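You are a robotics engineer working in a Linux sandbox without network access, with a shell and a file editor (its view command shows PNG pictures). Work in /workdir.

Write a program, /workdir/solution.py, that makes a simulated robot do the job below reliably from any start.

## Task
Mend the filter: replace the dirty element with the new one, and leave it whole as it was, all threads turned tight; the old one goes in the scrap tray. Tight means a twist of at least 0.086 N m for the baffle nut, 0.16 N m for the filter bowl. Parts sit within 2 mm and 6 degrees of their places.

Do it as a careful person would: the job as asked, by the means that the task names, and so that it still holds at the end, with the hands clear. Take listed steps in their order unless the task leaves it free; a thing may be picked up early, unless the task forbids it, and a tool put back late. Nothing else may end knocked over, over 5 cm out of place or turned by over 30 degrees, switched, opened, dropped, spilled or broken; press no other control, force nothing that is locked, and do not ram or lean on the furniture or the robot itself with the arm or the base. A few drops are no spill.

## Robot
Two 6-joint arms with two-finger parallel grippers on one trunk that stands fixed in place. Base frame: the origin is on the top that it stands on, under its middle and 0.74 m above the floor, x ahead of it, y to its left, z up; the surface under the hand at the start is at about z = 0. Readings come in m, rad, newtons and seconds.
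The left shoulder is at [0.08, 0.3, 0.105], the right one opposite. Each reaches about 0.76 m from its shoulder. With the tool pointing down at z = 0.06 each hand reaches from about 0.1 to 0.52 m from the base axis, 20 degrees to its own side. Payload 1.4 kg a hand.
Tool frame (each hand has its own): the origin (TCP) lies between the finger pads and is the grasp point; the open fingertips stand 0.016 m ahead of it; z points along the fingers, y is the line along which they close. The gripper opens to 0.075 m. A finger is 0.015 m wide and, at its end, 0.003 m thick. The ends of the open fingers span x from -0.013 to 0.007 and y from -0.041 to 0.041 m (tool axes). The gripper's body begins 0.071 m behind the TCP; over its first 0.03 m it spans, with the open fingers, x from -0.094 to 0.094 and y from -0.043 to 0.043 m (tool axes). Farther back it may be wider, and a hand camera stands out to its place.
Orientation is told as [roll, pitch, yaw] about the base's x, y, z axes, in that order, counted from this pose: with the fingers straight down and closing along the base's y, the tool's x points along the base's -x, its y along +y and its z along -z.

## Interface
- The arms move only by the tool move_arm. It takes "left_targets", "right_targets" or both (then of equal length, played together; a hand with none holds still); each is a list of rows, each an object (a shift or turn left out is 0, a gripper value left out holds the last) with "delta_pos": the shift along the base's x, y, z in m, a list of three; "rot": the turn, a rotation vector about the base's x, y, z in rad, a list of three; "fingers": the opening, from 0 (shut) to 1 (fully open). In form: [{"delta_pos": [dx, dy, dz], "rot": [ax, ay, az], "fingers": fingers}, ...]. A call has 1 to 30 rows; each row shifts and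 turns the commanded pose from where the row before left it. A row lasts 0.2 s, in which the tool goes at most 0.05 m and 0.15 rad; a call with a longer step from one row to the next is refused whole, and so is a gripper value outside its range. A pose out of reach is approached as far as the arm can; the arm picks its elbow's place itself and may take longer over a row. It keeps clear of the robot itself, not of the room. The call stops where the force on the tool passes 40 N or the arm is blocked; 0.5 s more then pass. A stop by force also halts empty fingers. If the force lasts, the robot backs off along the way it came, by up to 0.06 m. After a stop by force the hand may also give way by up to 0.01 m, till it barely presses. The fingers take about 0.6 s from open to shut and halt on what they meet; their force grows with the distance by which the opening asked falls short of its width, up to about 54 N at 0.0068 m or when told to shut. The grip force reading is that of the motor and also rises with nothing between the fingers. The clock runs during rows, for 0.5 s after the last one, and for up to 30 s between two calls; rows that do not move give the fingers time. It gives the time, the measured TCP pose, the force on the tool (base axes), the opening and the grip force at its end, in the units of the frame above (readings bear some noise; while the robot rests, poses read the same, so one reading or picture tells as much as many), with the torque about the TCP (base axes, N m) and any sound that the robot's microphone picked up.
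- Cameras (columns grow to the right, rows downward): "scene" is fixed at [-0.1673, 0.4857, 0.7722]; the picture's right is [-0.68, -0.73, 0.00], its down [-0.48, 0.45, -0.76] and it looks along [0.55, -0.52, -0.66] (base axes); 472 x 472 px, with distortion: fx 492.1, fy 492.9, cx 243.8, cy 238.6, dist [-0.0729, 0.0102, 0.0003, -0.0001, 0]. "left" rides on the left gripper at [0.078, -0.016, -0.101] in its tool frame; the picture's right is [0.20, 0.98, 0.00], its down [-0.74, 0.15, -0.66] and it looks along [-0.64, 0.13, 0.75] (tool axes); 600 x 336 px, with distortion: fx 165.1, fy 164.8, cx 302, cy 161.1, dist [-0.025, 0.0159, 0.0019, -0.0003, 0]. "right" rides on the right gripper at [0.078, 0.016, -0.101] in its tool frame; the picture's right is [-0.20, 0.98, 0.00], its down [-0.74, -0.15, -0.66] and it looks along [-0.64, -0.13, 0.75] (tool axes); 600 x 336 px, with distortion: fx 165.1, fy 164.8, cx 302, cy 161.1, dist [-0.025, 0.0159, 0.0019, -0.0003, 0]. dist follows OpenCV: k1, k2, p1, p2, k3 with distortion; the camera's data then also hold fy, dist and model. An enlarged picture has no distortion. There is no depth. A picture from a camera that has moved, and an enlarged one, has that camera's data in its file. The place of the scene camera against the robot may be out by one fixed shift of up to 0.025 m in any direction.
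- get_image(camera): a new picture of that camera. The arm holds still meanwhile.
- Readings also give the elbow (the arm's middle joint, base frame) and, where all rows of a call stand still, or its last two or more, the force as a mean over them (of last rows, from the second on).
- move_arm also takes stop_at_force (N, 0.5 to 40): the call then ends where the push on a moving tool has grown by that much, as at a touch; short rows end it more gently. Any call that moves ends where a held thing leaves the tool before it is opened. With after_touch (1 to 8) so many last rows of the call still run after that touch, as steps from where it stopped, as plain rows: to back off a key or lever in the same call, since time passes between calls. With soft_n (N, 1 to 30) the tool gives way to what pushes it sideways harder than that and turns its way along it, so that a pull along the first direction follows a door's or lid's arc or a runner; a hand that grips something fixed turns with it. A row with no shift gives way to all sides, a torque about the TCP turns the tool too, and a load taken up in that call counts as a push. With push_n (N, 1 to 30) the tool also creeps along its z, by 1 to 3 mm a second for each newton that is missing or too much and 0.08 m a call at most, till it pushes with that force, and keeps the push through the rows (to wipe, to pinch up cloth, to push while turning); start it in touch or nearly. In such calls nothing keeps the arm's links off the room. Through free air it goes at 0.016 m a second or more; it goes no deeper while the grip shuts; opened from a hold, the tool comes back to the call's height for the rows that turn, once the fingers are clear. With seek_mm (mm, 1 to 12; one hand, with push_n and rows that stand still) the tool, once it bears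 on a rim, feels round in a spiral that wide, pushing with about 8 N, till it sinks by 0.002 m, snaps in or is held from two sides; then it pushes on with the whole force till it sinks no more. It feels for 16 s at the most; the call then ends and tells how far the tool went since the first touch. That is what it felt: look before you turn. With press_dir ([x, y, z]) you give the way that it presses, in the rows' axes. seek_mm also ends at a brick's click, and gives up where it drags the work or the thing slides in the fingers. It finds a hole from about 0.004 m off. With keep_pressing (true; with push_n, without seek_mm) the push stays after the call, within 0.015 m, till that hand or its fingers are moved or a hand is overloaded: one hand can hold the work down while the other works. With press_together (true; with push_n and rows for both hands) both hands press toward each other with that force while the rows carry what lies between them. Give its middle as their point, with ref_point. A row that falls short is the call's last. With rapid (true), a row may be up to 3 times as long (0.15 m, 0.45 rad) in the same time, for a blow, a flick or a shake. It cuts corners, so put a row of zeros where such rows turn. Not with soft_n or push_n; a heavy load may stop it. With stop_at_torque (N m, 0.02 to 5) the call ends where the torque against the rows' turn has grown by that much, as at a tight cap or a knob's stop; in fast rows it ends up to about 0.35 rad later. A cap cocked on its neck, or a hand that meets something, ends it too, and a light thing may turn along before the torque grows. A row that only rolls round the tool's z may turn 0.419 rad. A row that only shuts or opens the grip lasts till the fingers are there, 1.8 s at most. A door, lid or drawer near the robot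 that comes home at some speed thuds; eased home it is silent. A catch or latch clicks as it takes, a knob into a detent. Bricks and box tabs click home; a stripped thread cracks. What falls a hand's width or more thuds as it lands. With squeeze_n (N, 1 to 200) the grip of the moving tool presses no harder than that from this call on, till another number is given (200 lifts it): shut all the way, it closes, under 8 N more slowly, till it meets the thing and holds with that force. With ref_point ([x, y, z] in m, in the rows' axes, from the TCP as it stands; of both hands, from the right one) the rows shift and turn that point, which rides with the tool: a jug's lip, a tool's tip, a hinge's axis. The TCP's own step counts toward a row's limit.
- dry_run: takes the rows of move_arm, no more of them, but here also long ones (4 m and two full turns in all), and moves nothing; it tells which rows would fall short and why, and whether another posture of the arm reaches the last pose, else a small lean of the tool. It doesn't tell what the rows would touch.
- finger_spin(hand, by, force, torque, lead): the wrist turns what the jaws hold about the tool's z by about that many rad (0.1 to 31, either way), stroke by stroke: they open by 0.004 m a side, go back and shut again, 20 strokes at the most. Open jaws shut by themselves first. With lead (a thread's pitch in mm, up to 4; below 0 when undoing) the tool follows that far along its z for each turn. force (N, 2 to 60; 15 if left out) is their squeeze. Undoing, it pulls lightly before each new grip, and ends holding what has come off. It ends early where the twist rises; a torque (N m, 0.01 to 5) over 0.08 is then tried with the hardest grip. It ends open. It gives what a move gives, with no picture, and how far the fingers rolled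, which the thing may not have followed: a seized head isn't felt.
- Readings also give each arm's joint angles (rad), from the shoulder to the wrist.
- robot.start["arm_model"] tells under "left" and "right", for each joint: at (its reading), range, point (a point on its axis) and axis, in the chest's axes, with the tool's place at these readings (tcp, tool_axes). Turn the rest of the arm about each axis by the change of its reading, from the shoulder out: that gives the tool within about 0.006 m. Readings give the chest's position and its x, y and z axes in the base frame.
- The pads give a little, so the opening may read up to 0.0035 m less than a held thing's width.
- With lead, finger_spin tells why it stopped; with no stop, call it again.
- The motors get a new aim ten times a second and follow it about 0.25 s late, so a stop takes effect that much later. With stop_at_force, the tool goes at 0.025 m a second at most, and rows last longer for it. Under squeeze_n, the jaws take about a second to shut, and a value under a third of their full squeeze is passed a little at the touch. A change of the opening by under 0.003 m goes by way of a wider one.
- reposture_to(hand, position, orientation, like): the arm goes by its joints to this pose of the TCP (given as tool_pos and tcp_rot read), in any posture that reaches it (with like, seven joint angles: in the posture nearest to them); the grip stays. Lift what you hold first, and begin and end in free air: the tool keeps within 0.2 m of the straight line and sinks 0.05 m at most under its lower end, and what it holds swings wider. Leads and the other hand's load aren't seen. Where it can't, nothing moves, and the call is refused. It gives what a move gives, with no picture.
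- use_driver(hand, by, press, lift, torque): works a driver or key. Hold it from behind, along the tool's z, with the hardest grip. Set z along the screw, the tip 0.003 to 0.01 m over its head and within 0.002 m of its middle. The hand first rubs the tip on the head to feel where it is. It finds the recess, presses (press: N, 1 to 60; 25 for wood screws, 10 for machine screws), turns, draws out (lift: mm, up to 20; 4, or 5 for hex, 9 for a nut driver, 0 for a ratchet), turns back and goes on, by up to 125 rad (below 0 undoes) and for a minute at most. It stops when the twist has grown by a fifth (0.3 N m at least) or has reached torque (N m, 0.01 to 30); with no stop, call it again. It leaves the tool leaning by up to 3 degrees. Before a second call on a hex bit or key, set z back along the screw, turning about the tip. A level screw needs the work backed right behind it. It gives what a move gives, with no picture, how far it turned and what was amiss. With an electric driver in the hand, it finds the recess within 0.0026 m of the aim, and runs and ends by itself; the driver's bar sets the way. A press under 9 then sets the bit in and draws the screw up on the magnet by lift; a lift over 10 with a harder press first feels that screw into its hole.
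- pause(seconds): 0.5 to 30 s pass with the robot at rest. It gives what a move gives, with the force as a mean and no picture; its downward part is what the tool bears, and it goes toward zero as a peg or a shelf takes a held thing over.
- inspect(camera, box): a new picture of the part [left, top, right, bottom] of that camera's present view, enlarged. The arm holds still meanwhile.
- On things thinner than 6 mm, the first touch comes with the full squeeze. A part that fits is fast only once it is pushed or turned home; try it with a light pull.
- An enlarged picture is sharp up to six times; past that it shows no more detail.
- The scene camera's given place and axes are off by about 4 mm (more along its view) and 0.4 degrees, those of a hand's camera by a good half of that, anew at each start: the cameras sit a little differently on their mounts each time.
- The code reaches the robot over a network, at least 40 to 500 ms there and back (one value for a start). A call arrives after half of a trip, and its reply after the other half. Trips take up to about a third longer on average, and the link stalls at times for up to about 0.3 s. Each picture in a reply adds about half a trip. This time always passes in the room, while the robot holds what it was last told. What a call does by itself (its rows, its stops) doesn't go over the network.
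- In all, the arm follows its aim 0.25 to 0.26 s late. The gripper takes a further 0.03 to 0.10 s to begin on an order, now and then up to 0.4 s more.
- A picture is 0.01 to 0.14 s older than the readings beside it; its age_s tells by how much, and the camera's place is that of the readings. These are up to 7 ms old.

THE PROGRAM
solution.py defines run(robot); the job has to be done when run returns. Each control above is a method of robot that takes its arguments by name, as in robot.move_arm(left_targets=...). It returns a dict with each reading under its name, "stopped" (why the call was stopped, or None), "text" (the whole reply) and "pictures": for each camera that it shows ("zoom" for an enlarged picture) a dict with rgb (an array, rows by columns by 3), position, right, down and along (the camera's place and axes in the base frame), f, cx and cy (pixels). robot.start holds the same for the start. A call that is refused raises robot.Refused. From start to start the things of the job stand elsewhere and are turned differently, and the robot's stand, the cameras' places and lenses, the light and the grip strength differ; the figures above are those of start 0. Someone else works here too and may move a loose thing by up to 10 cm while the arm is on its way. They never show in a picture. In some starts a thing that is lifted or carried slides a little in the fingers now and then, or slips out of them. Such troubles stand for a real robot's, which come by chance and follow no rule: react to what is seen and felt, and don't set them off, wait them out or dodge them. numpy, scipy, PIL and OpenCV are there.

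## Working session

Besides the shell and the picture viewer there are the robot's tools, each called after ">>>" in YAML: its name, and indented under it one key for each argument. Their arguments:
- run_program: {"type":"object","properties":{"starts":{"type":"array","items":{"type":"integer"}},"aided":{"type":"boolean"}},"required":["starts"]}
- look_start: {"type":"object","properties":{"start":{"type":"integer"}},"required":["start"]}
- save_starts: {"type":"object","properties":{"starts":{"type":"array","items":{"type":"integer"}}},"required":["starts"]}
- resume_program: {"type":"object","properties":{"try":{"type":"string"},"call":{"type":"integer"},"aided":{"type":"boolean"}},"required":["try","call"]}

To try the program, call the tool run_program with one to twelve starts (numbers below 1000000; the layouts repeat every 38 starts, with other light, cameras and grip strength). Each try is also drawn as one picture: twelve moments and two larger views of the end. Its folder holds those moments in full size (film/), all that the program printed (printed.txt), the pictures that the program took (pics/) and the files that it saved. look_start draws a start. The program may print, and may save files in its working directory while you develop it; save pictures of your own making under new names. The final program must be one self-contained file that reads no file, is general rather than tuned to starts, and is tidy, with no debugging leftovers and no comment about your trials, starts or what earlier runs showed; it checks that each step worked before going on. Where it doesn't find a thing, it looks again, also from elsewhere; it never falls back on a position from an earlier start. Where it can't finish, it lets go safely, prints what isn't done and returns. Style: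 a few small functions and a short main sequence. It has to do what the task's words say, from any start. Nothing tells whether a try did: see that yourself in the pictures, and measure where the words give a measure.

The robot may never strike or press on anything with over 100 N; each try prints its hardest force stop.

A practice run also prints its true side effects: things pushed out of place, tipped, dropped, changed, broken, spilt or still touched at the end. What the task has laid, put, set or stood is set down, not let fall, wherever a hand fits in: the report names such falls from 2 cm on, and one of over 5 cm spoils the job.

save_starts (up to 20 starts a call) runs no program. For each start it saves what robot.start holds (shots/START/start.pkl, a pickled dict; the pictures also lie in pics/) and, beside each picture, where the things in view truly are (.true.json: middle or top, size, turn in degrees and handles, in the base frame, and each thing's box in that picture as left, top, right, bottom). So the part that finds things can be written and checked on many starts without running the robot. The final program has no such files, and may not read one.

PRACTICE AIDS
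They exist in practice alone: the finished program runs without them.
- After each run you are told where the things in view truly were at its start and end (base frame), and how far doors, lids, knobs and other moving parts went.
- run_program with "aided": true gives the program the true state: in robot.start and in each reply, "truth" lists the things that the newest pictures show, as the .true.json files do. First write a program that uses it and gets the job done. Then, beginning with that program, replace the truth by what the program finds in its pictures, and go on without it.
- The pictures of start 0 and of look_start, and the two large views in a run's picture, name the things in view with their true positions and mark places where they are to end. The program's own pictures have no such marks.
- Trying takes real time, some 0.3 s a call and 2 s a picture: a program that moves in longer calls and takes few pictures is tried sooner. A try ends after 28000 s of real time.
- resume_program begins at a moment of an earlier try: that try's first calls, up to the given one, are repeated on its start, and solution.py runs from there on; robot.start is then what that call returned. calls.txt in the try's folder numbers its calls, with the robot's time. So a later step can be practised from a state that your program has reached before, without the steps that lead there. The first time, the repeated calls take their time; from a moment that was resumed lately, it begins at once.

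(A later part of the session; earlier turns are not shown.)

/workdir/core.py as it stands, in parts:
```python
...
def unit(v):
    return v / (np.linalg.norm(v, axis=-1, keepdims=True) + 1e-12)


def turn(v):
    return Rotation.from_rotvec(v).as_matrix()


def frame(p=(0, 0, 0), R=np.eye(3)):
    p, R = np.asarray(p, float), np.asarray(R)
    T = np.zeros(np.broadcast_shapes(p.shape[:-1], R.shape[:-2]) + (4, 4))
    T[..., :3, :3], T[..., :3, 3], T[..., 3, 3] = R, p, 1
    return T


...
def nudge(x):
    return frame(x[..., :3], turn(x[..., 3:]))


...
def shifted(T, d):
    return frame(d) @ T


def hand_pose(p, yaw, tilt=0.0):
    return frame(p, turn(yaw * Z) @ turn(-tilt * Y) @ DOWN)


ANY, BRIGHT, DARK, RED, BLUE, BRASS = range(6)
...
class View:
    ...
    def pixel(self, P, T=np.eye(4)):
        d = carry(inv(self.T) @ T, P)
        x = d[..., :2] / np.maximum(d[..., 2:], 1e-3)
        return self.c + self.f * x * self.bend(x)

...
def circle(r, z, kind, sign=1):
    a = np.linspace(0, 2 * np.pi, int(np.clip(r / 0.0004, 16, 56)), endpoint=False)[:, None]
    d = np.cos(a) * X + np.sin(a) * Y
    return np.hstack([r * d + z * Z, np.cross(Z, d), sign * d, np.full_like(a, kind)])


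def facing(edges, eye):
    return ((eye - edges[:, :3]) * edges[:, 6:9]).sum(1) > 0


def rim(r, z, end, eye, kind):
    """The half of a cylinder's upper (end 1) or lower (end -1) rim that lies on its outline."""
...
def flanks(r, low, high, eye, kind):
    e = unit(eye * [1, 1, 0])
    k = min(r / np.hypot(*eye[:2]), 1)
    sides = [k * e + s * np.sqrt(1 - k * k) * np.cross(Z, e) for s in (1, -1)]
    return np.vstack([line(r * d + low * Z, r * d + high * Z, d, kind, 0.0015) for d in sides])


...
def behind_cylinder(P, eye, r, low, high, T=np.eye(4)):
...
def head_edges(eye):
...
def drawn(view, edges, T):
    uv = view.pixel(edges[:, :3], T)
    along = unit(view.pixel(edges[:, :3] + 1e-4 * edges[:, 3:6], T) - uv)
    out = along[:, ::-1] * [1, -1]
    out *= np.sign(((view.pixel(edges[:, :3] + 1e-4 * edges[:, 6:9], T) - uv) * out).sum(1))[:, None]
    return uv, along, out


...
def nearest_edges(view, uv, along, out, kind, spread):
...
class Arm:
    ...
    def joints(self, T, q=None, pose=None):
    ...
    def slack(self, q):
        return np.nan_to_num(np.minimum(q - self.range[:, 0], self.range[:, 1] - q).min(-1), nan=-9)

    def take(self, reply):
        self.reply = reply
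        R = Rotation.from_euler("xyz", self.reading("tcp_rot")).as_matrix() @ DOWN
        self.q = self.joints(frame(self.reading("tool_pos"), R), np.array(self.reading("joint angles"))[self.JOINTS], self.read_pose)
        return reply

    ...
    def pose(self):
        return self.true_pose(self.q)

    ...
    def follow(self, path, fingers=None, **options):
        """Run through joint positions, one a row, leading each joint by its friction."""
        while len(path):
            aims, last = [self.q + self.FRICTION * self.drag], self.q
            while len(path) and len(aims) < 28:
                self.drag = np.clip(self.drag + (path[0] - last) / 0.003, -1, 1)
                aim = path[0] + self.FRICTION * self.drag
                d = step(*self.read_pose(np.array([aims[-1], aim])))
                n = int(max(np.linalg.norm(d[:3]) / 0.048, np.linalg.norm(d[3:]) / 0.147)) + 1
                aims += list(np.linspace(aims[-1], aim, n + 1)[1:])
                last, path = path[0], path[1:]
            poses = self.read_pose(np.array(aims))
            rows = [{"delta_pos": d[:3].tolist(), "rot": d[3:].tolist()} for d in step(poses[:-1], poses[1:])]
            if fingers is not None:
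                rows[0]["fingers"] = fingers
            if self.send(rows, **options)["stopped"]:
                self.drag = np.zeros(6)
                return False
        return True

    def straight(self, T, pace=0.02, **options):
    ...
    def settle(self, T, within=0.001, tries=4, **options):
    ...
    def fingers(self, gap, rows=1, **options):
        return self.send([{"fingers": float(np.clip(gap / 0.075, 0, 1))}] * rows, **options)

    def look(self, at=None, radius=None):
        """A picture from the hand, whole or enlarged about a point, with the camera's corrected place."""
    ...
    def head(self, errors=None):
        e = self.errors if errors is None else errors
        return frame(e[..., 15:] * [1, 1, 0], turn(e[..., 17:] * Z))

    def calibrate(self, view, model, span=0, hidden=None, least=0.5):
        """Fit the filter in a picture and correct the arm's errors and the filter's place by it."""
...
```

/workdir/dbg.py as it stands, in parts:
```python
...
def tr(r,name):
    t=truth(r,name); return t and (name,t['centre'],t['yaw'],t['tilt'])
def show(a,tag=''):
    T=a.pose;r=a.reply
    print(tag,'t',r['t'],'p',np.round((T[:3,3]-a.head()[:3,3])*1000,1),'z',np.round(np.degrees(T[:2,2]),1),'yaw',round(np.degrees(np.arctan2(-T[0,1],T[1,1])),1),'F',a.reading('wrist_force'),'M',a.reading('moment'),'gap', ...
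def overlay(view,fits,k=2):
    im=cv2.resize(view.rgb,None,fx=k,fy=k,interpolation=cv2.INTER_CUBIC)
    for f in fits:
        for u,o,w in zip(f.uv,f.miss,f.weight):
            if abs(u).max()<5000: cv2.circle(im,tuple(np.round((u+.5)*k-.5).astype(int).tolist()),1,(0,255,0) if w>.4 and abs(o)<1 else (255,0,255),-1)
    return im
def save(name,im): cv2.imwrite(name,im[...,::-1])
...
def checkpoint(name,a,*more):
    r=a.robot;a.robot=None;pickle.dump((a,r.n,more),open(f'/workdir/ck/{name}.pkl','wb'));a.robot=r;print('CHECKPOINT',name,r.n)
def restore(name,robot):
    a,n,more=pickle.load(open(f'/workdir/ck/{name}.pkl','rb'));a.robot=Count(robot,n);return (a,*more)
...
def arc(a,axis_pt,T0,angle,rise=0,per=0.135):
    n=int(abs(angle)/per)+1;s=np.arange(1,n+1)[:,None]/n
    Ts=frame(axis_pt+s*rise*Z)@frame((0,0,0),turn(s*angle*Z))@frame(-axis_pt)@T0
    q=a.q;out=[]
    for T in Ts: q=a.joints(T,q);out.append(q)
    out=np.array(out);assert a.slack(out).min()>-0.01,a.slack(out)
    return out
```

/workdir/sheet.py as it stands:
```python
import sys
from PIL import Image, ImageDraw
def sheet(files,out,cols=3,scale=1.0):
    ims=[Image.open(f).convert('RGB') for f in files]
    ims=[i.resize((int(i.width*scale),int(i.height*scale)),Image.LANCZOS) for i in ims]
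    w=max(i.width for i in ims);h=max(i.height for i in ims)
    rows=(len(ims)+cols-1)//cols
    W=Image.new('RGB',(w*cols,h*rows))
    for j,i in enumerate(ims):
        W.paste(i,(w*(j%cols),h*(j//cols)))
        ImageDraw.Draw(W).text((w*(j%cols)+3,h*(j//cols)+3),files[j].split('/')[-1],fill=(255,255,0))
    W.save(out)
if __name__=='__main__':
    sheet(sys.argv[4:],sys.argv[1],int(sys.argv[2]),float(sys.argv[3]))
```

>>> resume_program:
  try: "011_start31"
  call: 69
  aided: true

```text
start 31: the program crashed; ended at 336 s after 76 calls; force stops 0; side effects: none; picture: runs/012_start31/film.png
truly, at the start (base frame, m): new element middle [0.244, -0.233, 0.014], turned -7.0 degrees; baffle nut middle [0.318, -0.275, 0.091], turned -90.0 degrees; filter bowl middle [0.318, -0.275, 0.086], turned -90.0 degrees; bowl guard middle [0.318, -0.275, 0.074], turned -90.0 degrees; dirty element middle [0.318, -0.275, 0.068], turned -90.0 degrees; scrap tray top [0.282, -0.392, 0.004], turned 56.0 degrees; air filter leaflet middle [0.502, -0.246, 0.133], turned -78.0 degrees; buzzer middle [0.368, 0.16, 0.014], turned 90.0 degrees; signal tower leaflet middle [0.587, 0.285, 0.133], turned -90.0 degrees; red lens middle [0.248, 0.18, 0.029], turned 90.0 degrees; scrap tray middle [0.282, -0.392, 0.015], turned -124.0 degrees; green lens middle [0.278, 0.095, 0.029], turned 90.0 degrees
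truly, at the end (base frame, m): new element middle [0.244, -0.233, 0.014], turned -7.0 degrees; baffle nut middle [0.318, -0.275, 0.098], turned -78.0 degrees; filter bowl middle [0.251, -0.122, 0.042], turned -139.0 degrees; bowl guard middle [0.349, -0.144, 0.03], turned -90.0 degrees; dirty element middle [0.318, -0.275, 0.068], turned -90.0 degrees; scrap tray top [0.282, -0.392, 0.004], turned 56.0 degrees; scrap tray middle [0.282, -0.392, 0.015], turned -124.0 degrees; buzzer middle [0.368, 0.16, 0.014], turned 90.0 degrees; air filter leaflet middle [0.502, -0.246, 0.133], turned -78.0 degrees; signal tower leaflet middle [0.587, 0.285, 0.133], turned -90.0 degrees; red lens middle [0.248, 0.18, 0.029], turned 90.0 degrees; green lens middle [0.278, 0.095, 0.029], turned 90.0 degrees
by as muc
grip t 283.6 p [ -0.3  -1.3 102.8] z [-0.1 -0.7] yaw -86.4 F [2.7, -0.2, 0.2] M [-0.02, 0.04, 0.02] gap 0.0278 19.3 
turned t 289.8 p [ -0.    1.7 103. ] z [0.3 0. ] yaw 97.5 F [4.6, -0.2, 0.8] M [-0.05, -0.07, -0.06] gap 0.0278 19.0 
('baffle nut', [0.318, -0.275, 0.096], -76.0, 0)
pull t 292.0 p [  0.4   1.4 102.9] z [0.3 0. ] yaw 97.6 F [1.5, -0.3, 0.2] M [-0.04, -0.06, -0.05] gap 0.0278 19.4 stopped in row 3 (right hand): the force on the tool changed by as muc
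grip t 301.1 p [ -0.    0.8 102.9] z [-0.3 -0.4] yaw -86.0 F [2.3, 0.1, 0.4] M [-0.03, 0.05, 0.08] gap 0.0278 19.9 
turned t 306.9 p [ -0.1   0.2 103.3] z [ 0.1 -0.6] yaw 97.2 F [4.3, 0.3, 1.0] M [-0.03, -0.14, -0.05] gap 0.0278 19.3 
('baffle nut', [0.318, -0.275, 0.097], 106.0, 0)
pull t 309.2 p [  0.3  -0.3 103.2] z [ 0.1 -0.7] yaw 97.2 F [-0.5, 0.4, 0.2] M [0.0, -0.14, 0.02] gap 0.0278 19.3 stopped in row 3 (right hand): the force on the tool changed by as muc
grip t 318.2 p [  0.   -0.1 104.1] z [ 0.7 -0.3] yaw -86.0 F [3.8, 1.1, 1.2] M [-0.03, 0.1, 0.02] gap 0.028 18.3 
turned t 324.2 p [ -0.1   0.4 104.1] z [1.1 0. ] yaw 97.4 F [5.3, 1.0, 1.7] M [-0.03, 0.03, -0.05] gap 0.028 17.6 
('baffle nut', [0.318, -0.275, 0.098], -73.0, 0)
pull t 326.3 p [  0.2   0.4 104.2] z [1.2 0. ] yaw 97.5 F [2.0, 0.1, 1.4] M [0.02, 0.0, -0.06] gap 0.028 17.7 stopped in row 2 (right hand): the force on the tool changed by as muc
free t 333.6 p [  0.5   2.  101.4] z [-0.  -0.5] yaw -86.0 F [2.7, 0.1, 0.4] M [0.02, -0.04, 0.08] gap 0.035 0.0 
('baffle nut', [0.318, -0.275, 0.098], -78.0, 0)
up t 335.7 p [ -0.2   1.9 122.2] z [-0.3 -0.5] yaw -86.0 F [-1.0, 0.8, -0.9] M [0.02, -0.03, 0.02] gap 0.035 0.0 
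('baffle nut', [0.318, -0.275, 0.098], -78.0, 0)
Traceback (most recent call last):
  File "solution.py", line 27, in run
    a.follow(arc(a,F,a.pose,-1.6));keep('nutup2',a.look(F+.095*Z,.045));show(a,'up');print(tr(a.reply,'baffle nut'))
             ~~~^^^^^^^^^^^^^^^^^
  File "/workdir/dbg.py", line 49, in arc
    out=np.array(out);assert a.slack(out).min()>-0.01,a.slack(out)
                             ^^^^^^^^^^^^^^^^^^^^^^^^
AssertionError: [ 0.21674014  0.21377458  0.18112909  0.04046731 -0.10330848 -0.25015273 -0.39991583 -0.55233066 -0.70700679 -0.86343553 -1.02100789 -1.17904525]
```

```bash
cd /workdir; cut -c1-200 runs/012_start31/printed.txt | head -36; ls runs/012_start31/pics/*.png; python sheet.py pics/s.png 3 1 $(ls runs/012_start31/pics/*.png | head -6)
```

```text
0 0.74 [-0.7  1.2  1.3] [ 0. -0. -0.]
1 0.74 [ 0.  -1.6  0.2] [ 0.1  0.1 -0.1]
2 0.74 [ 0.4  0.  -1. ] [-0.2  0.   0.1]
at t 160.8 p [  0.7  -1.1 104.7] z [ 0.2 -0.3] yaw -85.9 F [1.2, 0.0, -0.6] M [0.02, 0.0, -0.09] gap 0.0396 0.0 
grip t 163.7 p [  0.2  -0.9 106.1] z [ 0.1 -0.4] yaw -85.7 F [0.6, -0.7, -0.1] M [0.02, 0.08, 0.02] gap 0.0192 16.9 
turned t 169.4 p [ -0.    2.3 106. ] z [-0.4 -0.1] yaw 96.8 F [1.0, 1.8, -0.3] M [-0.05, -0.16, -0.11] gap 0.0192 16.9 
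('baffle nut', [0.318, -0.275, 0.092], 91.0, 0)
pull t 171.6 p [  0.1   1.8 105.9] z [-0.5 -0.1] yaw 96.8 F [0.4, -0.2, 1.0] M [0.02, 0.05, 0.0] gap 0.0192 16.6 stopped in row 2 (right hand): the force on the tool changed by as muc
grip t 180.1 p [  0.2  -1.3 101.5] z [ 0.2 -0.2] yaw -86.2 F [3.3, 0.6, -0.2] M [-0.05, 0.11, 0.06] gap 0.0278 17.8 
turned t 186.1 p [ -0.9   1.9 101.5] z [-0.2 -0. ] yaw 97.2 F [5.4, 2.0, 1.4] M [-0.01, -0.16, -0.09] gap 0.0278 17.7 
('baffle nut', [0.318, -0.275, 0.092], -87.0, 0)
pull t 188.3 p [  0.3   2.1 101.6] z [ 0. -0.] yaw 97.4 F [3.4, 0.4, 1.6] M [-0.01, 0.03, 0.02] gap 0.0278 17.7 stopped in row 3 (right hand): the force on the tool changed by as muc
grip t 197.9 p [  0.2   0.2 103.2] z [-0.3 -0.6] yaw -86.2 F [0.3, 1.0, -0.4] M [-0.07, 0.03, 0.03] gap 0.0192 14.7 stopped in row 1 (right hand): the held thing left the tool; the comma
turned t 203.8 p [  0.5   0.7 103.8] z [-0.2 -0.3] yaw 97.4 F [3.2, -0.2, 2.3] M [-0.08, -0.04, -0.05] gap 0.0192 19.4 
('baffle nut', [0.318, -0.275, 0.093], 95.0, 0)
pull t 206.0 p [  0.3   0.2 103.7] z [-0.2 -0.4] yaw 97.4 F [-0.5, 1.3, 0.5] M [0.02, -0.27, 0.01] gap 0.0192 19.6 stopped in row 3 (right hand): the force on the tool changed by as muc
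grip t 214.8 p [  0.1  -0.4 102.1] z [ 0.4 -0.2] yaw -86.3 F [3.0, 0.6, 1.2] M [-0.04, 0.07, 0.04] gap 0.0278 17.6 
turned t 220.9 p [  0.3   0.8 102.4] z [0.3 0.1] yaw 97.3 F [1.3, -1.6, 0.2] M [0.04, -0.06, -0.07] gap 0.0278 17.4 
('baffle nut', [0.318, -0.275, 0.094], -82.0, 0)
pull t 223.1 p [  0.6   0.9 102.3] z [0.2 0.1] yaw 97.6 F [0.9, 0.5, 0.7] M [0.0, -0.04, 0.01] gap 0.0278 17.7 stopped in row 3 (right hand): the force on the tool changed by as muc
grip t 232.2 p [  0.3  -1.6 102.2] z [ 0.  -0.3] yaw -86.2 F [3.9, 2.7, 0.8] M [-0.02, 0.01, -0.02] gap 0.0278 17.6 
turned t 238.3 p [ -0.7   2.  102.4] z [0.6 0.2] yaw 97.4 F [1.3, 0.5, -0.9] M [-0.02, -0.08, -0.08] gap 0.0278 17.8 
('baffle nut', [0.318, -0.275, 0.094], 102.0, 0)
pull t 240.4 p [  0.2   1.7 102.3] z [0.7 0.2] yaw 97.5 F [4.4, 1.3, 2.2] M [0.01, 0.03, -0.07] gap 0.0278 17.4 stopped in row 2 (right hand): the force on the tool changed by as muc
grip t 249.2 p [  0.1  -0.1 102. ] z [ 0.  -0.6] yaw -85.8 F [3.5, 0.7, 0.8] M [-0.04, 0.12, 0.03] gap 0.0278 19.3 
turned t 255.0 p [ -0.2   0.9 102.6] z [ 0.3 -0.3] yaw 97.3 F [7.0, 1.5, 0.5] M [0.01, 0.01, -0.1] gap 0.0278 19.4 
('baffle nut', [0.318, -0.275, 0.095], -77.0, 0)
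pull t 257.0 p [  0.1   0.4 102.5] z [ 0.5 -0.4] yaw 97.4 F [-0.5, -0.3, 0.2] M [-0.03, -0.06, 0.02] gap 0.0278 19.2 stopped in row 2 (right hand): the force on the tool changed by as muc
grip t 266.5 p [  0.1  -1.5 101.7] z [ 0.7 -0.2] yaw -86.4 F [1.1, -0.5, 1.0] M [0.0, -0.01, 0.06] gap 0.0278 17.8 
turned t 272.4 p [ -0.5   2.2 102.7] z [ 0.7 -0.4] yaw 97.6 F [5.4, -0.2, 2.1] M [-0.05, 0.06, -0.08] gap 0.0278 17.3 
('baffle nut', [0.318, -0.275, 0.096], 104.0, 0)
pull t 274.6 p [  0.1   2.3 102.2] z [ 0.7 -0.4] yaw 97.9 F [0.7, 0.3, -0.1] M [0.09, -0.07, -0.02] gap 0.0278 17.3 stopped in row 2 (right hand): the force on the tool changed by as muc
grip t 283.6 p [ -0.3  -1.3 102.8] z [-0.1 -0.7] yaw -86.4 F [2.7, -0.2, 0.2] M [-0.02, 0.04, 0.02] gap 0.0278 19.3 
turned t 289.8 p [ -0.    1.7 103. ] z [0.3 0. ] yaw 97.5 F [4.6, -0.2, 0.8] M [-0.05, -0.07, -0.06] gap 0.0278 19.0 
('baffle nut', [0.318, -0.275, 0.096], -76.0, 0)
pull t 292.0 p [  0.4   1.4 102.9] z [0.3 0. ] yaw 97.6 F [1.5, -0.3, 0.2] M [-0.04, -0.06, -0.05] gap 0.0278 19.4 stopped in row 3 (right hand): the force on the tool changed by as muc
runs/012_start31/pics/090_zoom.png
runs/012_start31/pics/093_zoom.png
runs/012_start31/pics/095_zoom.png
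runs/012_start31/pics/098_zoom.png
runs/012_start31/pics/106_zoom.png
runs/012_start31/pics/110_zoom.png
runs/012_start31/pics/117_zoom.png
runs/012_start31/pics/125_zoom.png
runs/012_start31/pics/132_zoom.png
runs/012_start31/pics/139_zoom.png
runs/012_start31/pics/146_zoom.png
runs/012_start31/pics/153_zoom.png
runs/012_start31/pics/160_zoom.png
runs/012_start31/pics/167_zoom.png
runs/012_start31/pics/174_zoom.png
runs/012_start31/pics/179_zoom.png
runs/012_start31/pics/181_zoom.png
```

View /workdir/pics/s.png

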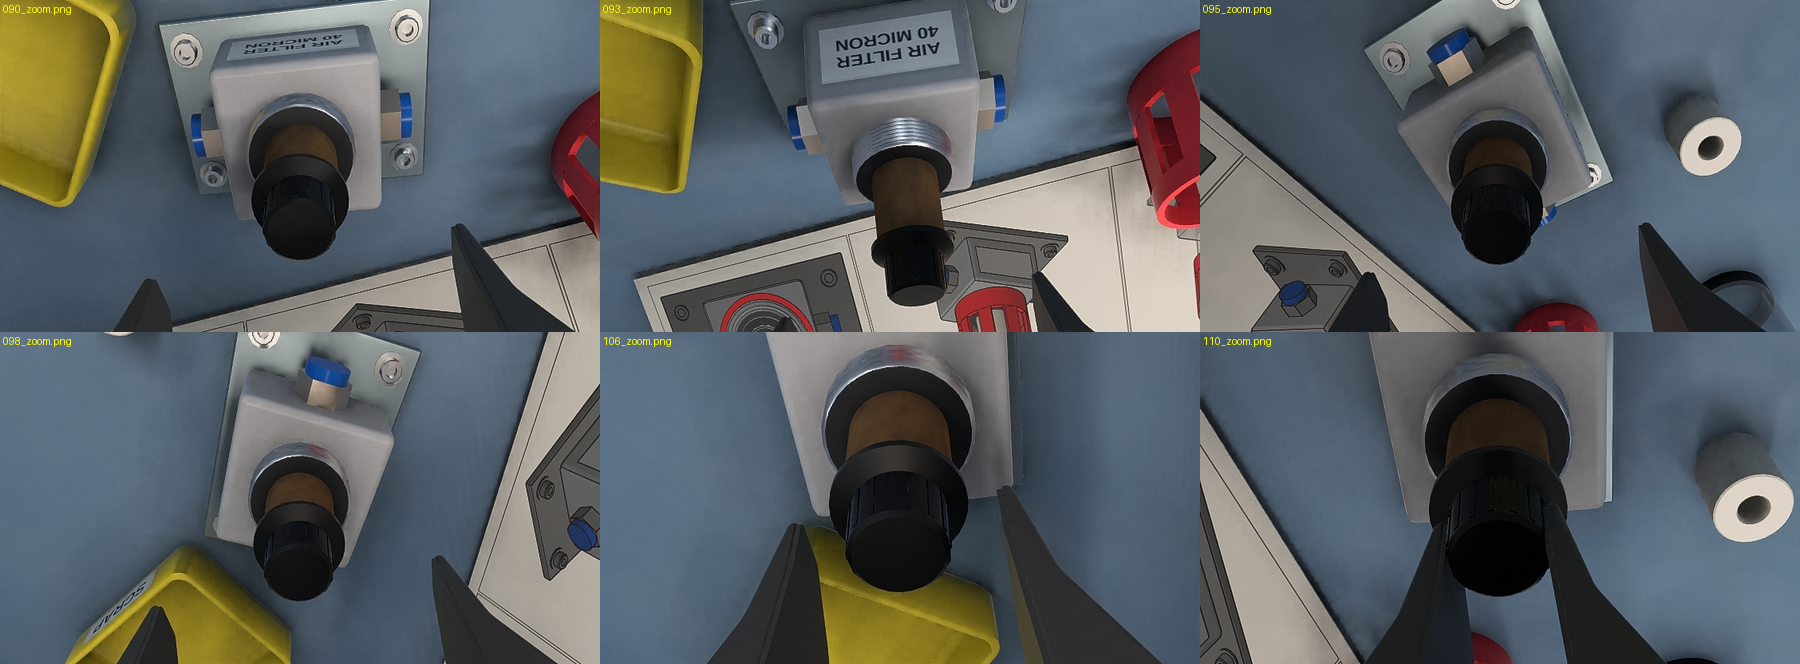

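```bash
cd /workdir && tail -8 runs/012_start31/calls.txt; python - <<'EOF'
import re
s=open('core.py').read()
s=s.replace("n = int(max(np.linalg.norm(d[:3]) / 0.048, np.linalg.norm(d[3:]) / 0.147)) + 1","n = int(max(np.linalg.norm(d[:3]) / 0.048, np.linalg.norm(d[3:]) / 0.147) / (3 if options.get(\"rapid\") else 1)) + 1")
open('core.py','w').write(s)
EOF
cat > /tmp/t.py <<'EOF'
import sys; sys.path.insert(0,'/workdir')
from dbg import *
a,n,(az,u)=pickle.load(open('/workdir/ck/bowloff31.pkl','rb'))
print(a.range, a.errors.round(3))
for r in (.16,.2,.26,.32,.38):
  for z in (0.085,0.105):
    F=np.array([0.06+r,-0.3,0])
    yaws=np.arange(-2.6,2.61,.1)
    Ts=np.array([hand_pose(F+z*Z,y) for y in yaws])
    a.errors[:]=0
    q0=a.joints(hand_pose(F+z*Z,0))
    q=np.tile(q0,(len(yaws),1));q[:,5]+=yaws*(-1)
    q=a.joints(Ts,q)
    ok=a.slack(q)>0.02
    print(r,z,yaws[ok].min().round(2),yaws[ok].max().round(2),ok.sum(),q[[8,26,44]].round(2).tolist())
EOF
python /tmp/t.py
```

```text
138 324.2 s move_arm
139 324.6 s inspect
140 326.3 s move_arm
141 327.7 s move_arm
142 333.6 s move_arm
143 334.1 s inspect
144 335.7 s move_arm
145 336.1 s inspect
[[-2.58309  3.01942]
 [-1.53589  2.05949]
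 [ 0.03491  3.05433]
 [-1.53589  1.53589]
 [ 0.03491  3.10669]
 [-2.05949  2.05949]] [-0.002  0.002 -0.005 -0.016 -0.024 -0.023 -0.    -0.017 -0.023  0.002  0.    -0.002  0.004  0.003 -0.     0.321 -0.273 -0.003]
0.16 0.085 -2.2 2.2 45 [[-0.28, -0.45, 2.33, 1.26, 1.57, 1.52], [0.0, -0.25, 2.2, 1.19, 1.57, 0.0], [0.28, -0.45, 2.33, 1.26, 1.57, -1.52]]
0.16 0.105 -2.2 2.2 45 [[-0.28, -0.46, 2.25, 1.34, 1.57, 1.52], [0.0, -0.26, 2.13, 1.27, 1.57, 0.0], [0.28, -0.46, 2.25, 1.34, 1.57, -1.52]]
0.2 0.085 -2.2 2.2 45 [[-0.22, -0.29, 2.23, 1.2, 1.57, 1.58], [0.0, -0.09, 2.07, 1.16, 1.57, 0.0], [0.22, -0.29, 2.23, 1.2, 1.57, -1.58]]
0.2 0.105 -2.2 2.2 45 [[-0.22, -0.3, 2.16, 1.28, 1.57, 1.58], [0.0, -0.1, 2.0, 1.24, 1.57, 0.0], [0.22, -0.3, 2.16, 1.28, 1.57, -1.58]]
0.26 0.085 -2.1 2.1 43 [[-0.17, -0.06, 2.04, 1.16, 1.57, 1.63], [0.0, 0.13, 1.84, 1.17, 1.57, 0.0], [0.17, -0.06, 2.04, 1.16, 1.57, -1.63]]
0.26 0.105 -2.1 2.1 43 [[-0.17, -0.07, 1.97, 1.24, 1.57, 1.63], [0.0, 0.12, 1.77, 1.24, 1.57, 0.0], [0.17, -0.07, 1.97, 1.24, 1.57, -1.63]]
0.32 0.085 -2.1 2.1 43 [[-0.14, 0.17, 1.8, 1.17, 1.57, 1.66], [0.0, 0.36, 1.56, 1.22, 1.57, 0.0], [0.14, 0.17, 1.8, 1.17, 1.57, -1.66]]
0.32 0.105 -2.1 2.1 43 [[-0.14, 0.16, 1.73, 1.25, 1.57, 1.66], [0.0, 0.36, 1.48, 1.3, 1.57, 0.0], [0.14, 0.16, 1.73, 1.25, 1.57, -1.66]]
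0.38 0.085 -2.1 2.1 43 [[-0.12, 0.39, 1.51, 1.24, 1.57, 1.68], [0.0, 0.61, 1.18, 1.35, 1.57, 0.0], [0.12, 0.39, 1.51, 1.24, 1.57, -1.68]]
0.38 0.105 -2.1 2.1 43 [[-0.12, 0.39, 1.44, 1.31, 1.57, 1.68], [0.0, 0.62, 1.09, 1.43, 1.57, 0.0], [0.12, 0.39, 1.44, 1.31, 1.57, -1.68]]
```

```bash
cd /workdir && cat > solution.py <<'EOF'
import sys; sys.path.insert(0,'/workdir')
from dbg import *
def keep(name,v):
    pickle.dump(v,open(name+'.pkl','wb'))
def run(robot):
    a,az,u=restore('bowloff31',robot);t=np.cross(Z,u);a.robot.n=144;a.take(robot.start)
    F=a.head()[:3,3]
    def at(yaw,z,x=0): return frame(F,turn((az+yaw)*Z))@hand_pose([x,0,z],0)
    def bare(eye):
        e=head_edges(eye);return e[~behind_cylinder(e[:,:3],eye,0.017,0.044,0.1)]
    v=a.look(F+.05*Z,.06);f=a.calibrate(v,bare,span=30);F=a.head()[:3,3]
    z=0.112
    a.settle(at(-1.95,z),pace=.005);show(a,'at');a.look(F+.08*Z,.035)
    for i in range(8):
        a.fingers(0,squeeze_n=20);show(a,'grip')
        z0=a.pose[2,3]
        a.follow(arc(a,F,at(-1.95,z0),3.9,0.001,per=.4),rapid=True);show(a,'turned')
        a.straight(shifted(a.pose,0.007*Z),pace=0.004);show(a,'pull');keep(f'pull{i}',a.look(F+.085*Z,.035));print(tr(a.reply,'baffle nut'))
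        if a.pose[2,3]-z0>0.005: break
        z+=.0009
        a.straight(at(1.95,z),fingers=0.05/.075)
        a.follow(arc(a,F,at(1.95,z),-3.9,per=.4),rapid=True);show(a,'back')
    a.straight(shifted(a.pose,0.02*Z),pace=0.01);keep('nutup',a.look(F+.095*Z,.045));show(a,'up');print(tr(a.reply,'baffle nut'))
    a.follow(arc(a,F,a.pose,-1.9));keep('nutup2',a.look(F+.095*Z,.045));show(a,'up');print(tr(a.reply,'baffle nut'))
    checkpoint('nutoff31',a,az,u)
EOF
```

```text
(no output)
```

>>> resume_program:
  try: "012_start31"
  call: 144
  aided: true

```text
start 31: the program ran to its end; ended at 368 s after 20 calls; force stops 0; side effects: wj baffle is still touched; picture: runs/013_start31/film.png
truly, at the start (base frame, m): new element middle [0.244, -0.233, 0.014], turned -7.0 degrees; baffle nut middle [0.318, -0.275, 0.091], turned -90.0 degrees; filter bowl middle [0.318, -0.275, 0.086], turned -90.0 degrees; bowl guard middle [0.318, -0.275, 0.074], turned -90.0 degrees; dirty element middle [0.318, -0.275, 0.068], turned -90.0 degrees; scrap tray top [0.282, -0.392, 0.004], turned 56.0 degrees; air filter leaflet middle [0.502, -0.246, 0.133], turned -78.0 degrees; buzzer middle [0.368, 0.16, 0.014], turned 90.0 degrees; signal tower leaflet middle [0.587, 0.285, 0.133], turned -90.0 degrees; red lens middle [0.248, 0.18, 0.029], turned 90.0 degrees; scrap tray middle [0.282, -0.392, 0.015], turned -124.0 degrees; green lens middle [0.278, 0.095, 0.029], turned 90.0 degrees
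truly, at the end (base frame, m): new element middle [0.244, -0.233, 0.014], turned -7.0 degrees; baffle nut middle [0.319, -0.276, 0.128], turned -98.0 degrees; filter bowl middle [0.251, -0.122, 0.042], turned -139.0 degrees; bowl guard middle [0.349, -0.144, 0.03], turned -90.0 degrees; dirty element middle [0.318, -0.275, 0.068], turned -90.0 degrees; scrap tray top [0.282, -0.392, 0.004], turned 56.0 degrees; buzzer middle [0.368, 0.16, 0.014], turned 90.0 degrees; air filter leaflet middle [0.502, -0.246, 0.133], turned -78.0 degrees; scrap tray middle [0.282, -0.392, 0.015], turned -124.0 degrees; signal tower leaflet middle [0.587, 0.285, 0.133], turned -90.0 degrees; red lens middle [0.248, 0.18, 0.029], turned 90.0 degrees; green lens middle [0.278, 0.095, 0.029], turned 90.0 degrees
at t 341.4 p [  0.2  -0.8 112.6] z [0.3 0. ] yaw -106.1 F [4.2, 0.7, 2.8] M [-0.07, 0.03, -0.05] gap 0.035 0.1 
grip t 343.9 p [  1.1  -0.  112.7] z [ 0.5 -0.1] yaw -106.1 F [-0.1, 0.2, 0.2] M [-0.05, 0.02, -0.04] gap 0.0192 16.9 
turned t 347.0 p [ -0.4   1.2 113. ] z [0.4 0.2] yaw 117.3 F [6.2, 0.8, 1.9] M [0.06, 0.09, -0.06] gap 0.0192 17.2 
pull t 348.3 p [ -1.1   0.3 113.9] z [0.1 0. ] yaw 117.4 F [-3.0, -1.9, -9.6] M [0.01, -0.14, -0.06] gap 0.0192 16.9 
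('baffle nut', [0.318, -0.275, 0.098], 145.0, 0)
back t 353.4 p [ -3.2  -2.1 113. ] z [ 0.2 -0.5] yaw -106.9 F [-0.5, 0.1, 1.2] M [0.01, -0.05, 0.08] gap 0.0502 0.0 
grip t 356.3 p [ -0.5  -3.2 112.8] z [ 0.9 -0.8] yaw -107.4 F [2.0, -0.7, -0.2] M [-0.04, 0.02, 0.01] gap 0.019 17.7 
turned t 359.6 p [ -2.1   3.8 114.5] z [1.  0.1] yaw 118.5 F [4.2, 1.6, 1.9] M [0.06, 0.07, -0.07] gap 0.019 17.4 
pull t 360.8 p [ -1.9   3.7 123.8] z [1.  0.2] yaw 118.7 F [-1.3, -0.2, -1.5] M [0.03, -0.09, -0.01] gap 0.019 17.5 
('baffle nut', [0.318, -0.275, 0.11], 11.0, 2)
up t 363.1 p [ -2.6   3.3 141.7] z [0.8 0.1] yaw 118.7 F [-1.1, 0.4, -2.1] M [-0.01, -0.06, -0.07] gap 0.019 17.2 
('baffle nut', [0.317, -0.275, 0.127], 11.0, 2)
up t 367.6 p [  5.3  -0.2 142.3] z [-0.1 -1.1] yaw 9.4 F [-1.0, 0.4, -0.6] M [-0.01, -0.01, 0.06] gap 0.019 17.4 
('baffle nut', [0.319, -0.276, 0.128], -98.0, 1)
CHECKPOINT nutoff31 164
```

```bash
cd /workdir; ls runs/013_start31/pics/*.png; python sheet.py pics/s.png 3 1 $(ls runs/013_start31/pics/*.png | tail -6)
```

```text
runs/013_start31/pics/182_zoom.png
runs/013_start31/pics/187_zoom.png
runs/013_start31/pics/191_zoom.png
runs/013_start31/pics/198_zoom.png
runs/013_start31/pics/200_zoom.png
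runs/013_start31/pics/202_zoom.png
```

View /workdir/pics/s.png

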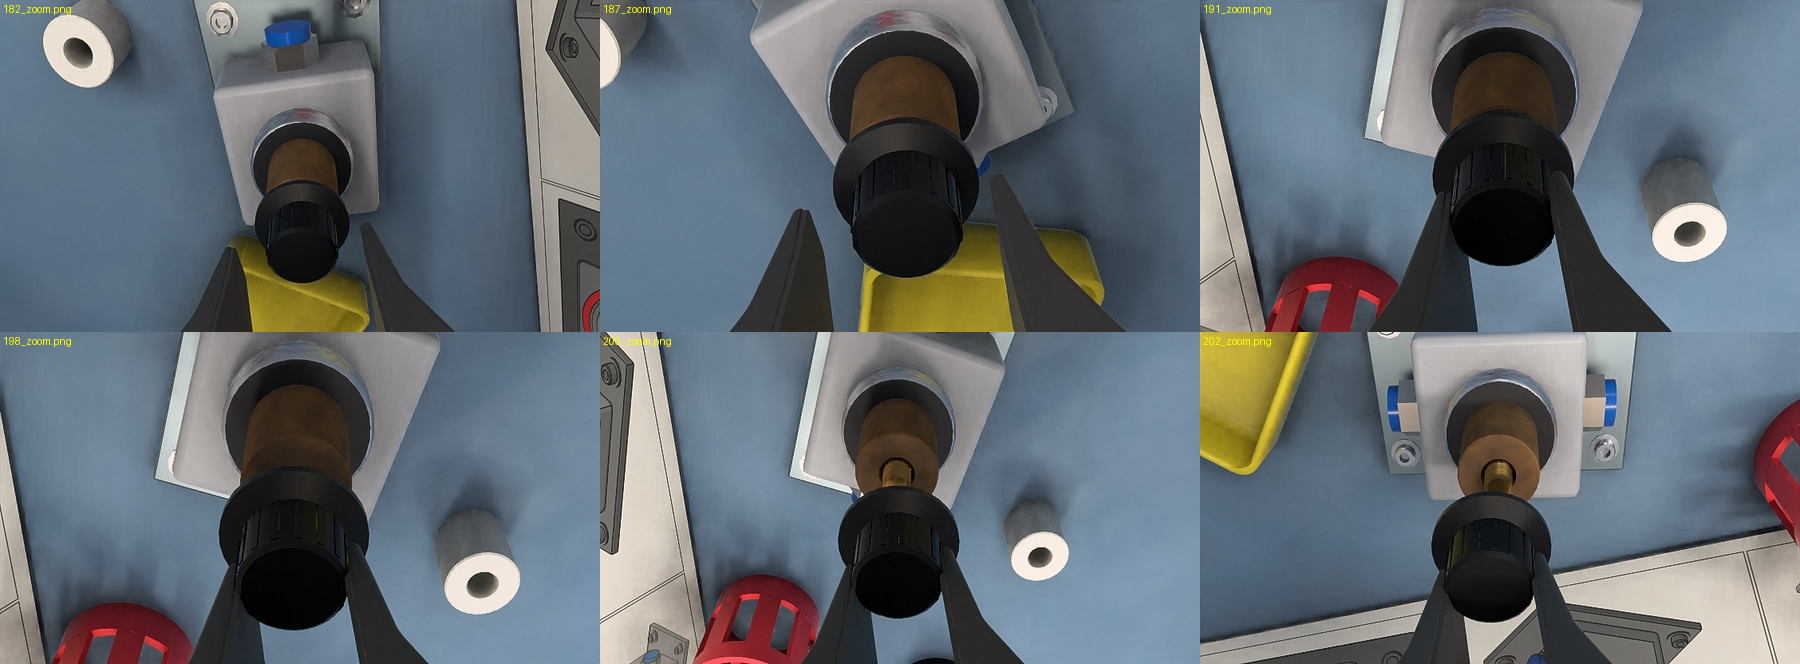

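```bash
cd /workdir && cat > dims2.py <<'EOF'
from dbg import *
def fitdims(views,model,p,spreads=(6,5,4,3,2,1.5,1,1,.7,.7)):
    """views: list of (view, T of model); model(p, eye)"""
    p=np.array(p,float)
    for s in spreads:
        JJ=np.eye(len(p))/0.003**2;Jr=np.zeros(len(p))
        for v,T in views:
            eye=v.eye(T);e=model(p,eye);uv,al,out=drawn(v,e,T)
            miss,w=nearest_edges(v,uv,al,out,e[:,9].astype(int),s);w=w/(1+(miss/s)**2)**2
            J=[]
            for i in range(len(p)):
                e2=model(p+2e-5*np.eye(len(p))[i],eye)
                if len(e2)!=len(e): e2=model(p-2e-5*np.eye(len(p))[i],eye);sg=-1
                else: sg=1
                J.append(sg*((v.pixel(e2[:,:3],T)-uv)*out).sum(1)/2e-5 if len(e2)==len(e) else np.zeros(len(e)))
            J=np.array(J).T;JJ+=J.T@(J*w[:,None]);Jr+=J.T@(w*miss)
        p+=np.linalg.solve(JJ,Jr)
    return p
class Pts: pass
def check(v,T,e):
    f=Pts();f.uv,al,out=drawn(v,e,T);f.miss,f.weight=nearest_edges(v,f.uv,al,out,e[:,9].astype(int),1);return f
EOF
cat > /tmp/t.py <<'EOF'
import sys; sys.path.insert(0,'/workdir')
from dims2 import *
vs=[pickle.load(open(f'/workdir/runs/012_start31/nut{i}.pkl','rb')) for i in range(3)]
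views=[(v,v.T@v.head) for v in vs]
def model(p,eye):
    cr,cz,er,fr,f0,f1,kr,kz=p
    collar=circle(cr,cz,DARK);collar=collar[facing(collar,eye)]
    el=flanks(er,.056,.074,eye,ANY)
    foot=circle(er,cz,BRASS);foot=foot[facing(foot,eye)]
    fl=np.vstack([rim(fr,f0,-1,eye,DARK)])
    kn=np.vstack([rim(kr,kz,1,eye,DARK),flanks(kr,.094,.099,eye,DARK)])
    top=rim(fr,f1,1,eye,DARK);top=top[abs(top[:,:3]@np.cross(Z,unit(eye*[1,1,0])))>.0115]
    return np.vstack([collar,el,foot,fl,kn,top])
p=fitdims(views,model,[.019,.054,.012,.0145,.082,.085,.01,.1]);print((p*1000).round(2))
ims=[overlay(v,[check(v,T,model(p,v.eye(T)))],4)[250:1300,800:1600] for v,T in views]
save('/workdir/pics/s.png',np.hstack(ims))
EOF
python /tmp/t.py
```

```text
[16.55 52.49 11.46 12.8  79.9  88.56 10.44 98.64]
```

View /workdir/pics/s.png

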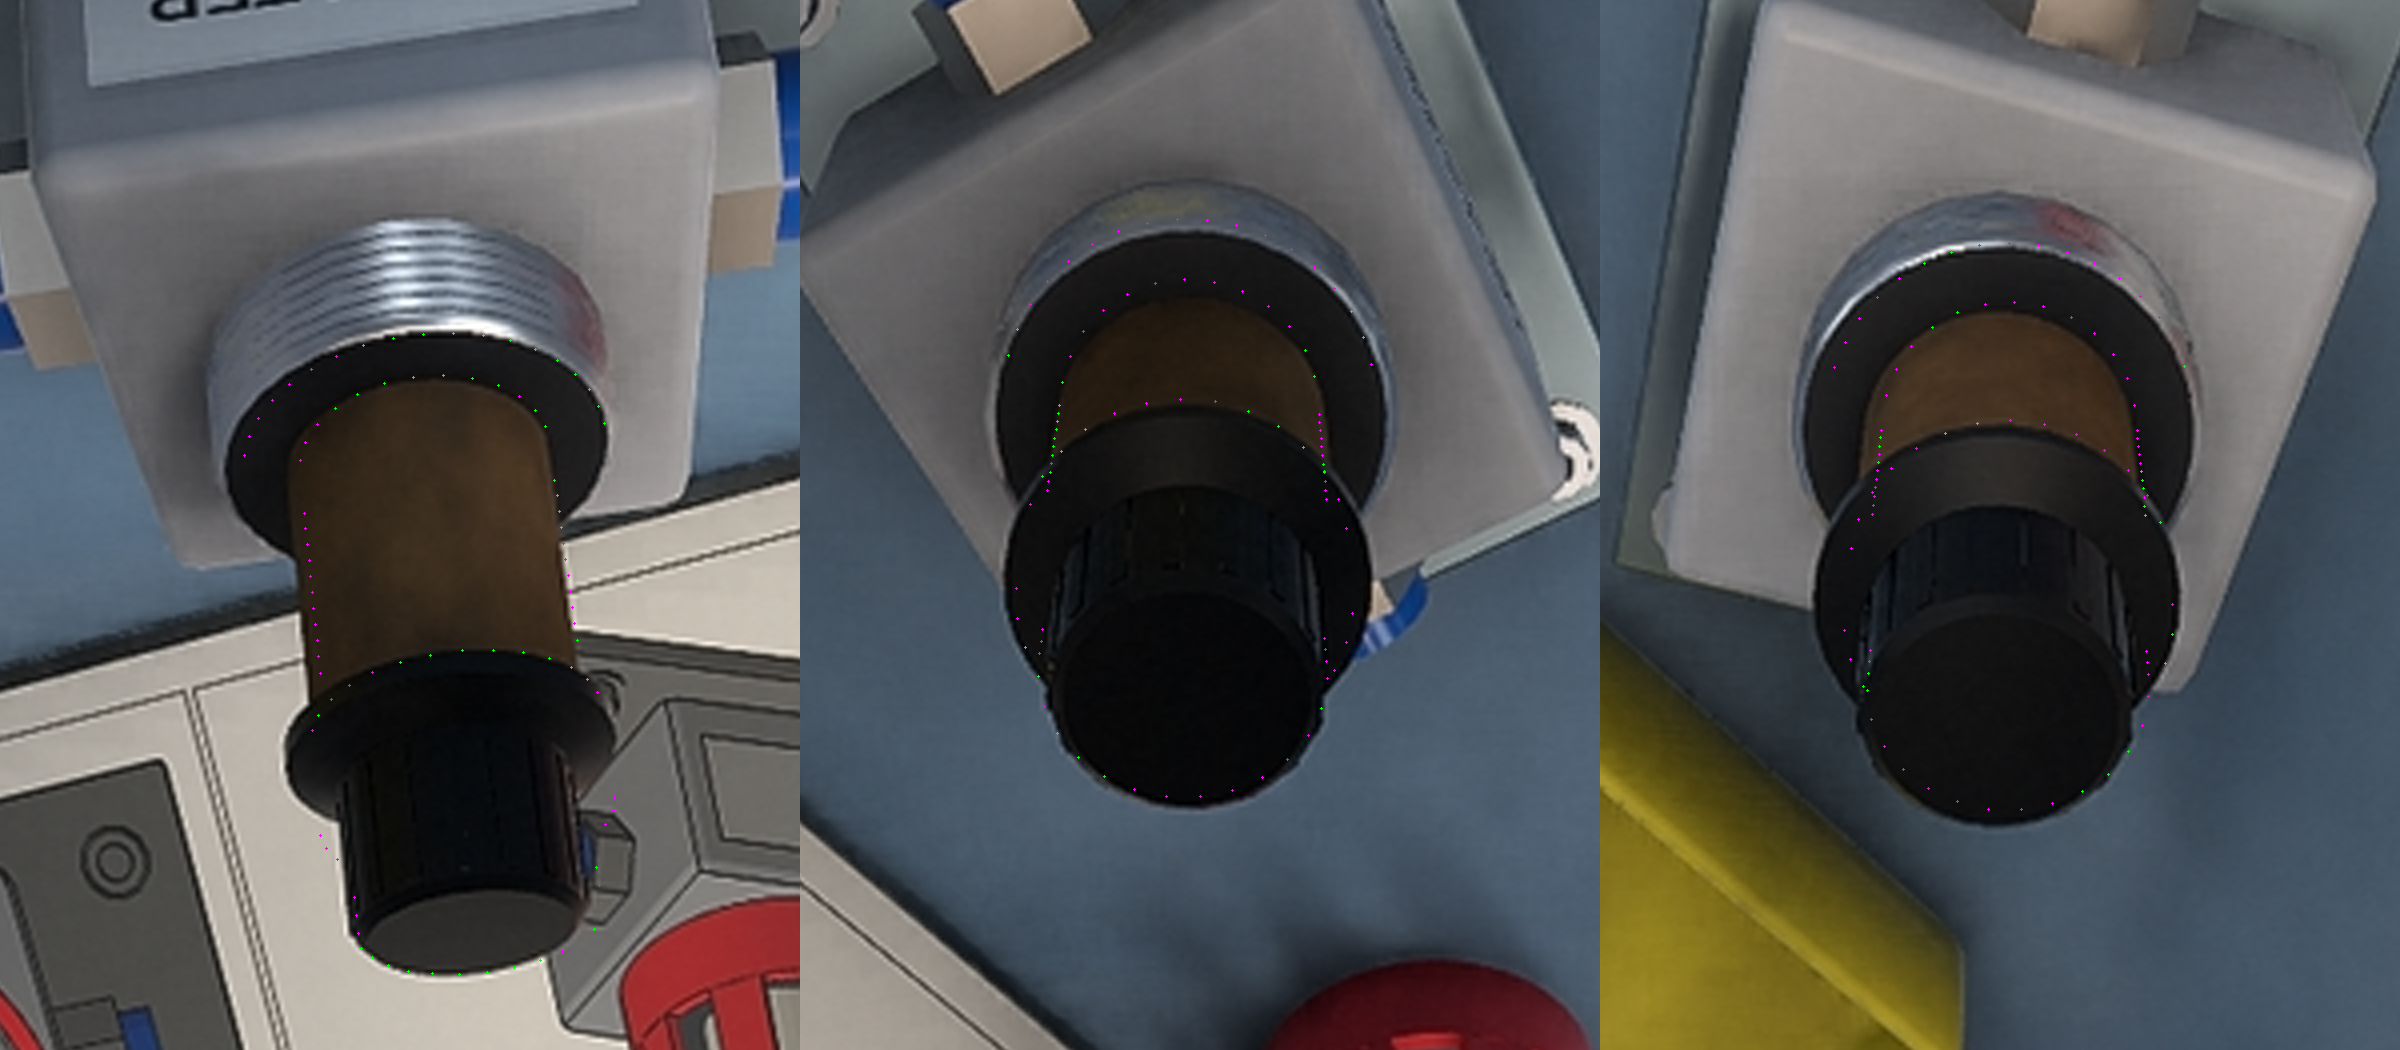

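```bash
cd /workdir && cat >> dims2.py <<'EOF'
def bundle(views,model,p,spreads=(8,6,5,4,3,2,1.5,1,1,.7,.7),sd=0.001):
    n=len(p);x=np.r_[p,np.zeros(6*len(views))];x0=x.copy()
    prior=np.diag(1/np.r_[np.broadcast_to(sd,n),np.tile([.003]*3+[.03]*3,len(views))]**2)
    for s in spreads:
        JJ=prior.copy();Jr=-prior@(x-x0)
        for k,(v,T0) in enumerate(views):
            idx=np.r_[0:n,n+6*k:n+6*k+6];y=x[idx];T=T0@nudge(y[n:]);eye=v.eye(T)
            e=model(y[:n],eye,k);uv,al,out=drawn(v,e,T)
            miss,w=nearest_edges(v,uv,al,out,e[:,9].astype(int),s);w=w/(1+(miss/s)**2)**2/(2*s)**2
            J=[]
            for i in range(n+6):
                for h in (2e-6,-2e-6):
                    y2=y+h*np.eye(n+6)[i];e2=model(y2[:n],eye,k)
                    if len(e2)==len(e): break
                J.append(((v.pixel(e2[:,:3],T0@nudge(y2[n:]))-uv)*out).sum(1)/h)
            J=np.array(J).T;JJ[np.ix_(idx,idx)]+=J.T@(J*w[:,None]);Jr[idx]+=J.T@(w*miss)
        x+=np.linalg.solve(JJ,Jr)
    print('sd',(np.sqrt(np.diag(np.linalg.inv(JJ)))[:n]*1000).round(2))
    return x[:n],[(v,T@nudge(x[n+6*k:n+6*k+6])) for k,(v,T) in enumerate(views)]
EOF
cat > /tmp/t.py <<'EOF'
import sys; sys.path.insert(0,'/workdir')
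from dims2 import *
vs=[pickle.load(open(f'/workdir/runs/012_start31/nut{i}.pkl','rb')) for i in range(3)]
views=[(v,v.T@v.head) for v in vs]
def model(p,eye,k=0):
    cr,cz,er,fr,f0,f1,kr,kz=p
    collar=circle(cr,cz,DARK)
    el=flanks(er,.056,.08,eye,BRASS)
    foot=circle(er,cz,BRASS);foot=foot[facing(foot,eye)]
    low=np.vstack([head_edges(eye),collar,el,foot])
    low=low[~(behind_cylinder(low[:,:3],eye,.011,.054,.1)|behind_cylinder(low[:,:3],eye,.0155,.081,.085)|behind_cylinder(low[:,:3],eye,.016,.044,.053))]
    fl=np.vstack([rim(fr,f0,-1,eye,DARK),rim(fr,f1,1,eye,DARK)]);fl=fl[~behind_cylinder(fl[:,:3],eye,.011,.086,.101)]
    kn=np.vstack([rim(kr,kz,1,eye,DARK)])
    return np.vstack([low,fl,kn])
p,views=bundle(views,model,[.018,.054,.012,.0145,.082,.0835,.01,.099]);print((p*1000).round(2))
ims=[overlay(v,[check(v,T,model(p,v.eye(T)))],3)[:,450:1350] for v,T in views]
save('/workdir/pics/s.png',np.hstack(ims)[::1])
EOF
python /tmp/t.py; python -c "
from PIL import Image
i=Image.open('/workdir/pics/s.png');i.resize((i.width*2//3,i.height*2//3),Image.LANCZOS).save('/workdir/pics/s.png')"
```

```text
sd [0.08 0.18 0.1  0.13 0.27 0.44 0.2  0.34]
[17.32 54.19 11.9  14.31 81.87 83.9   9.98 99.42]
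```

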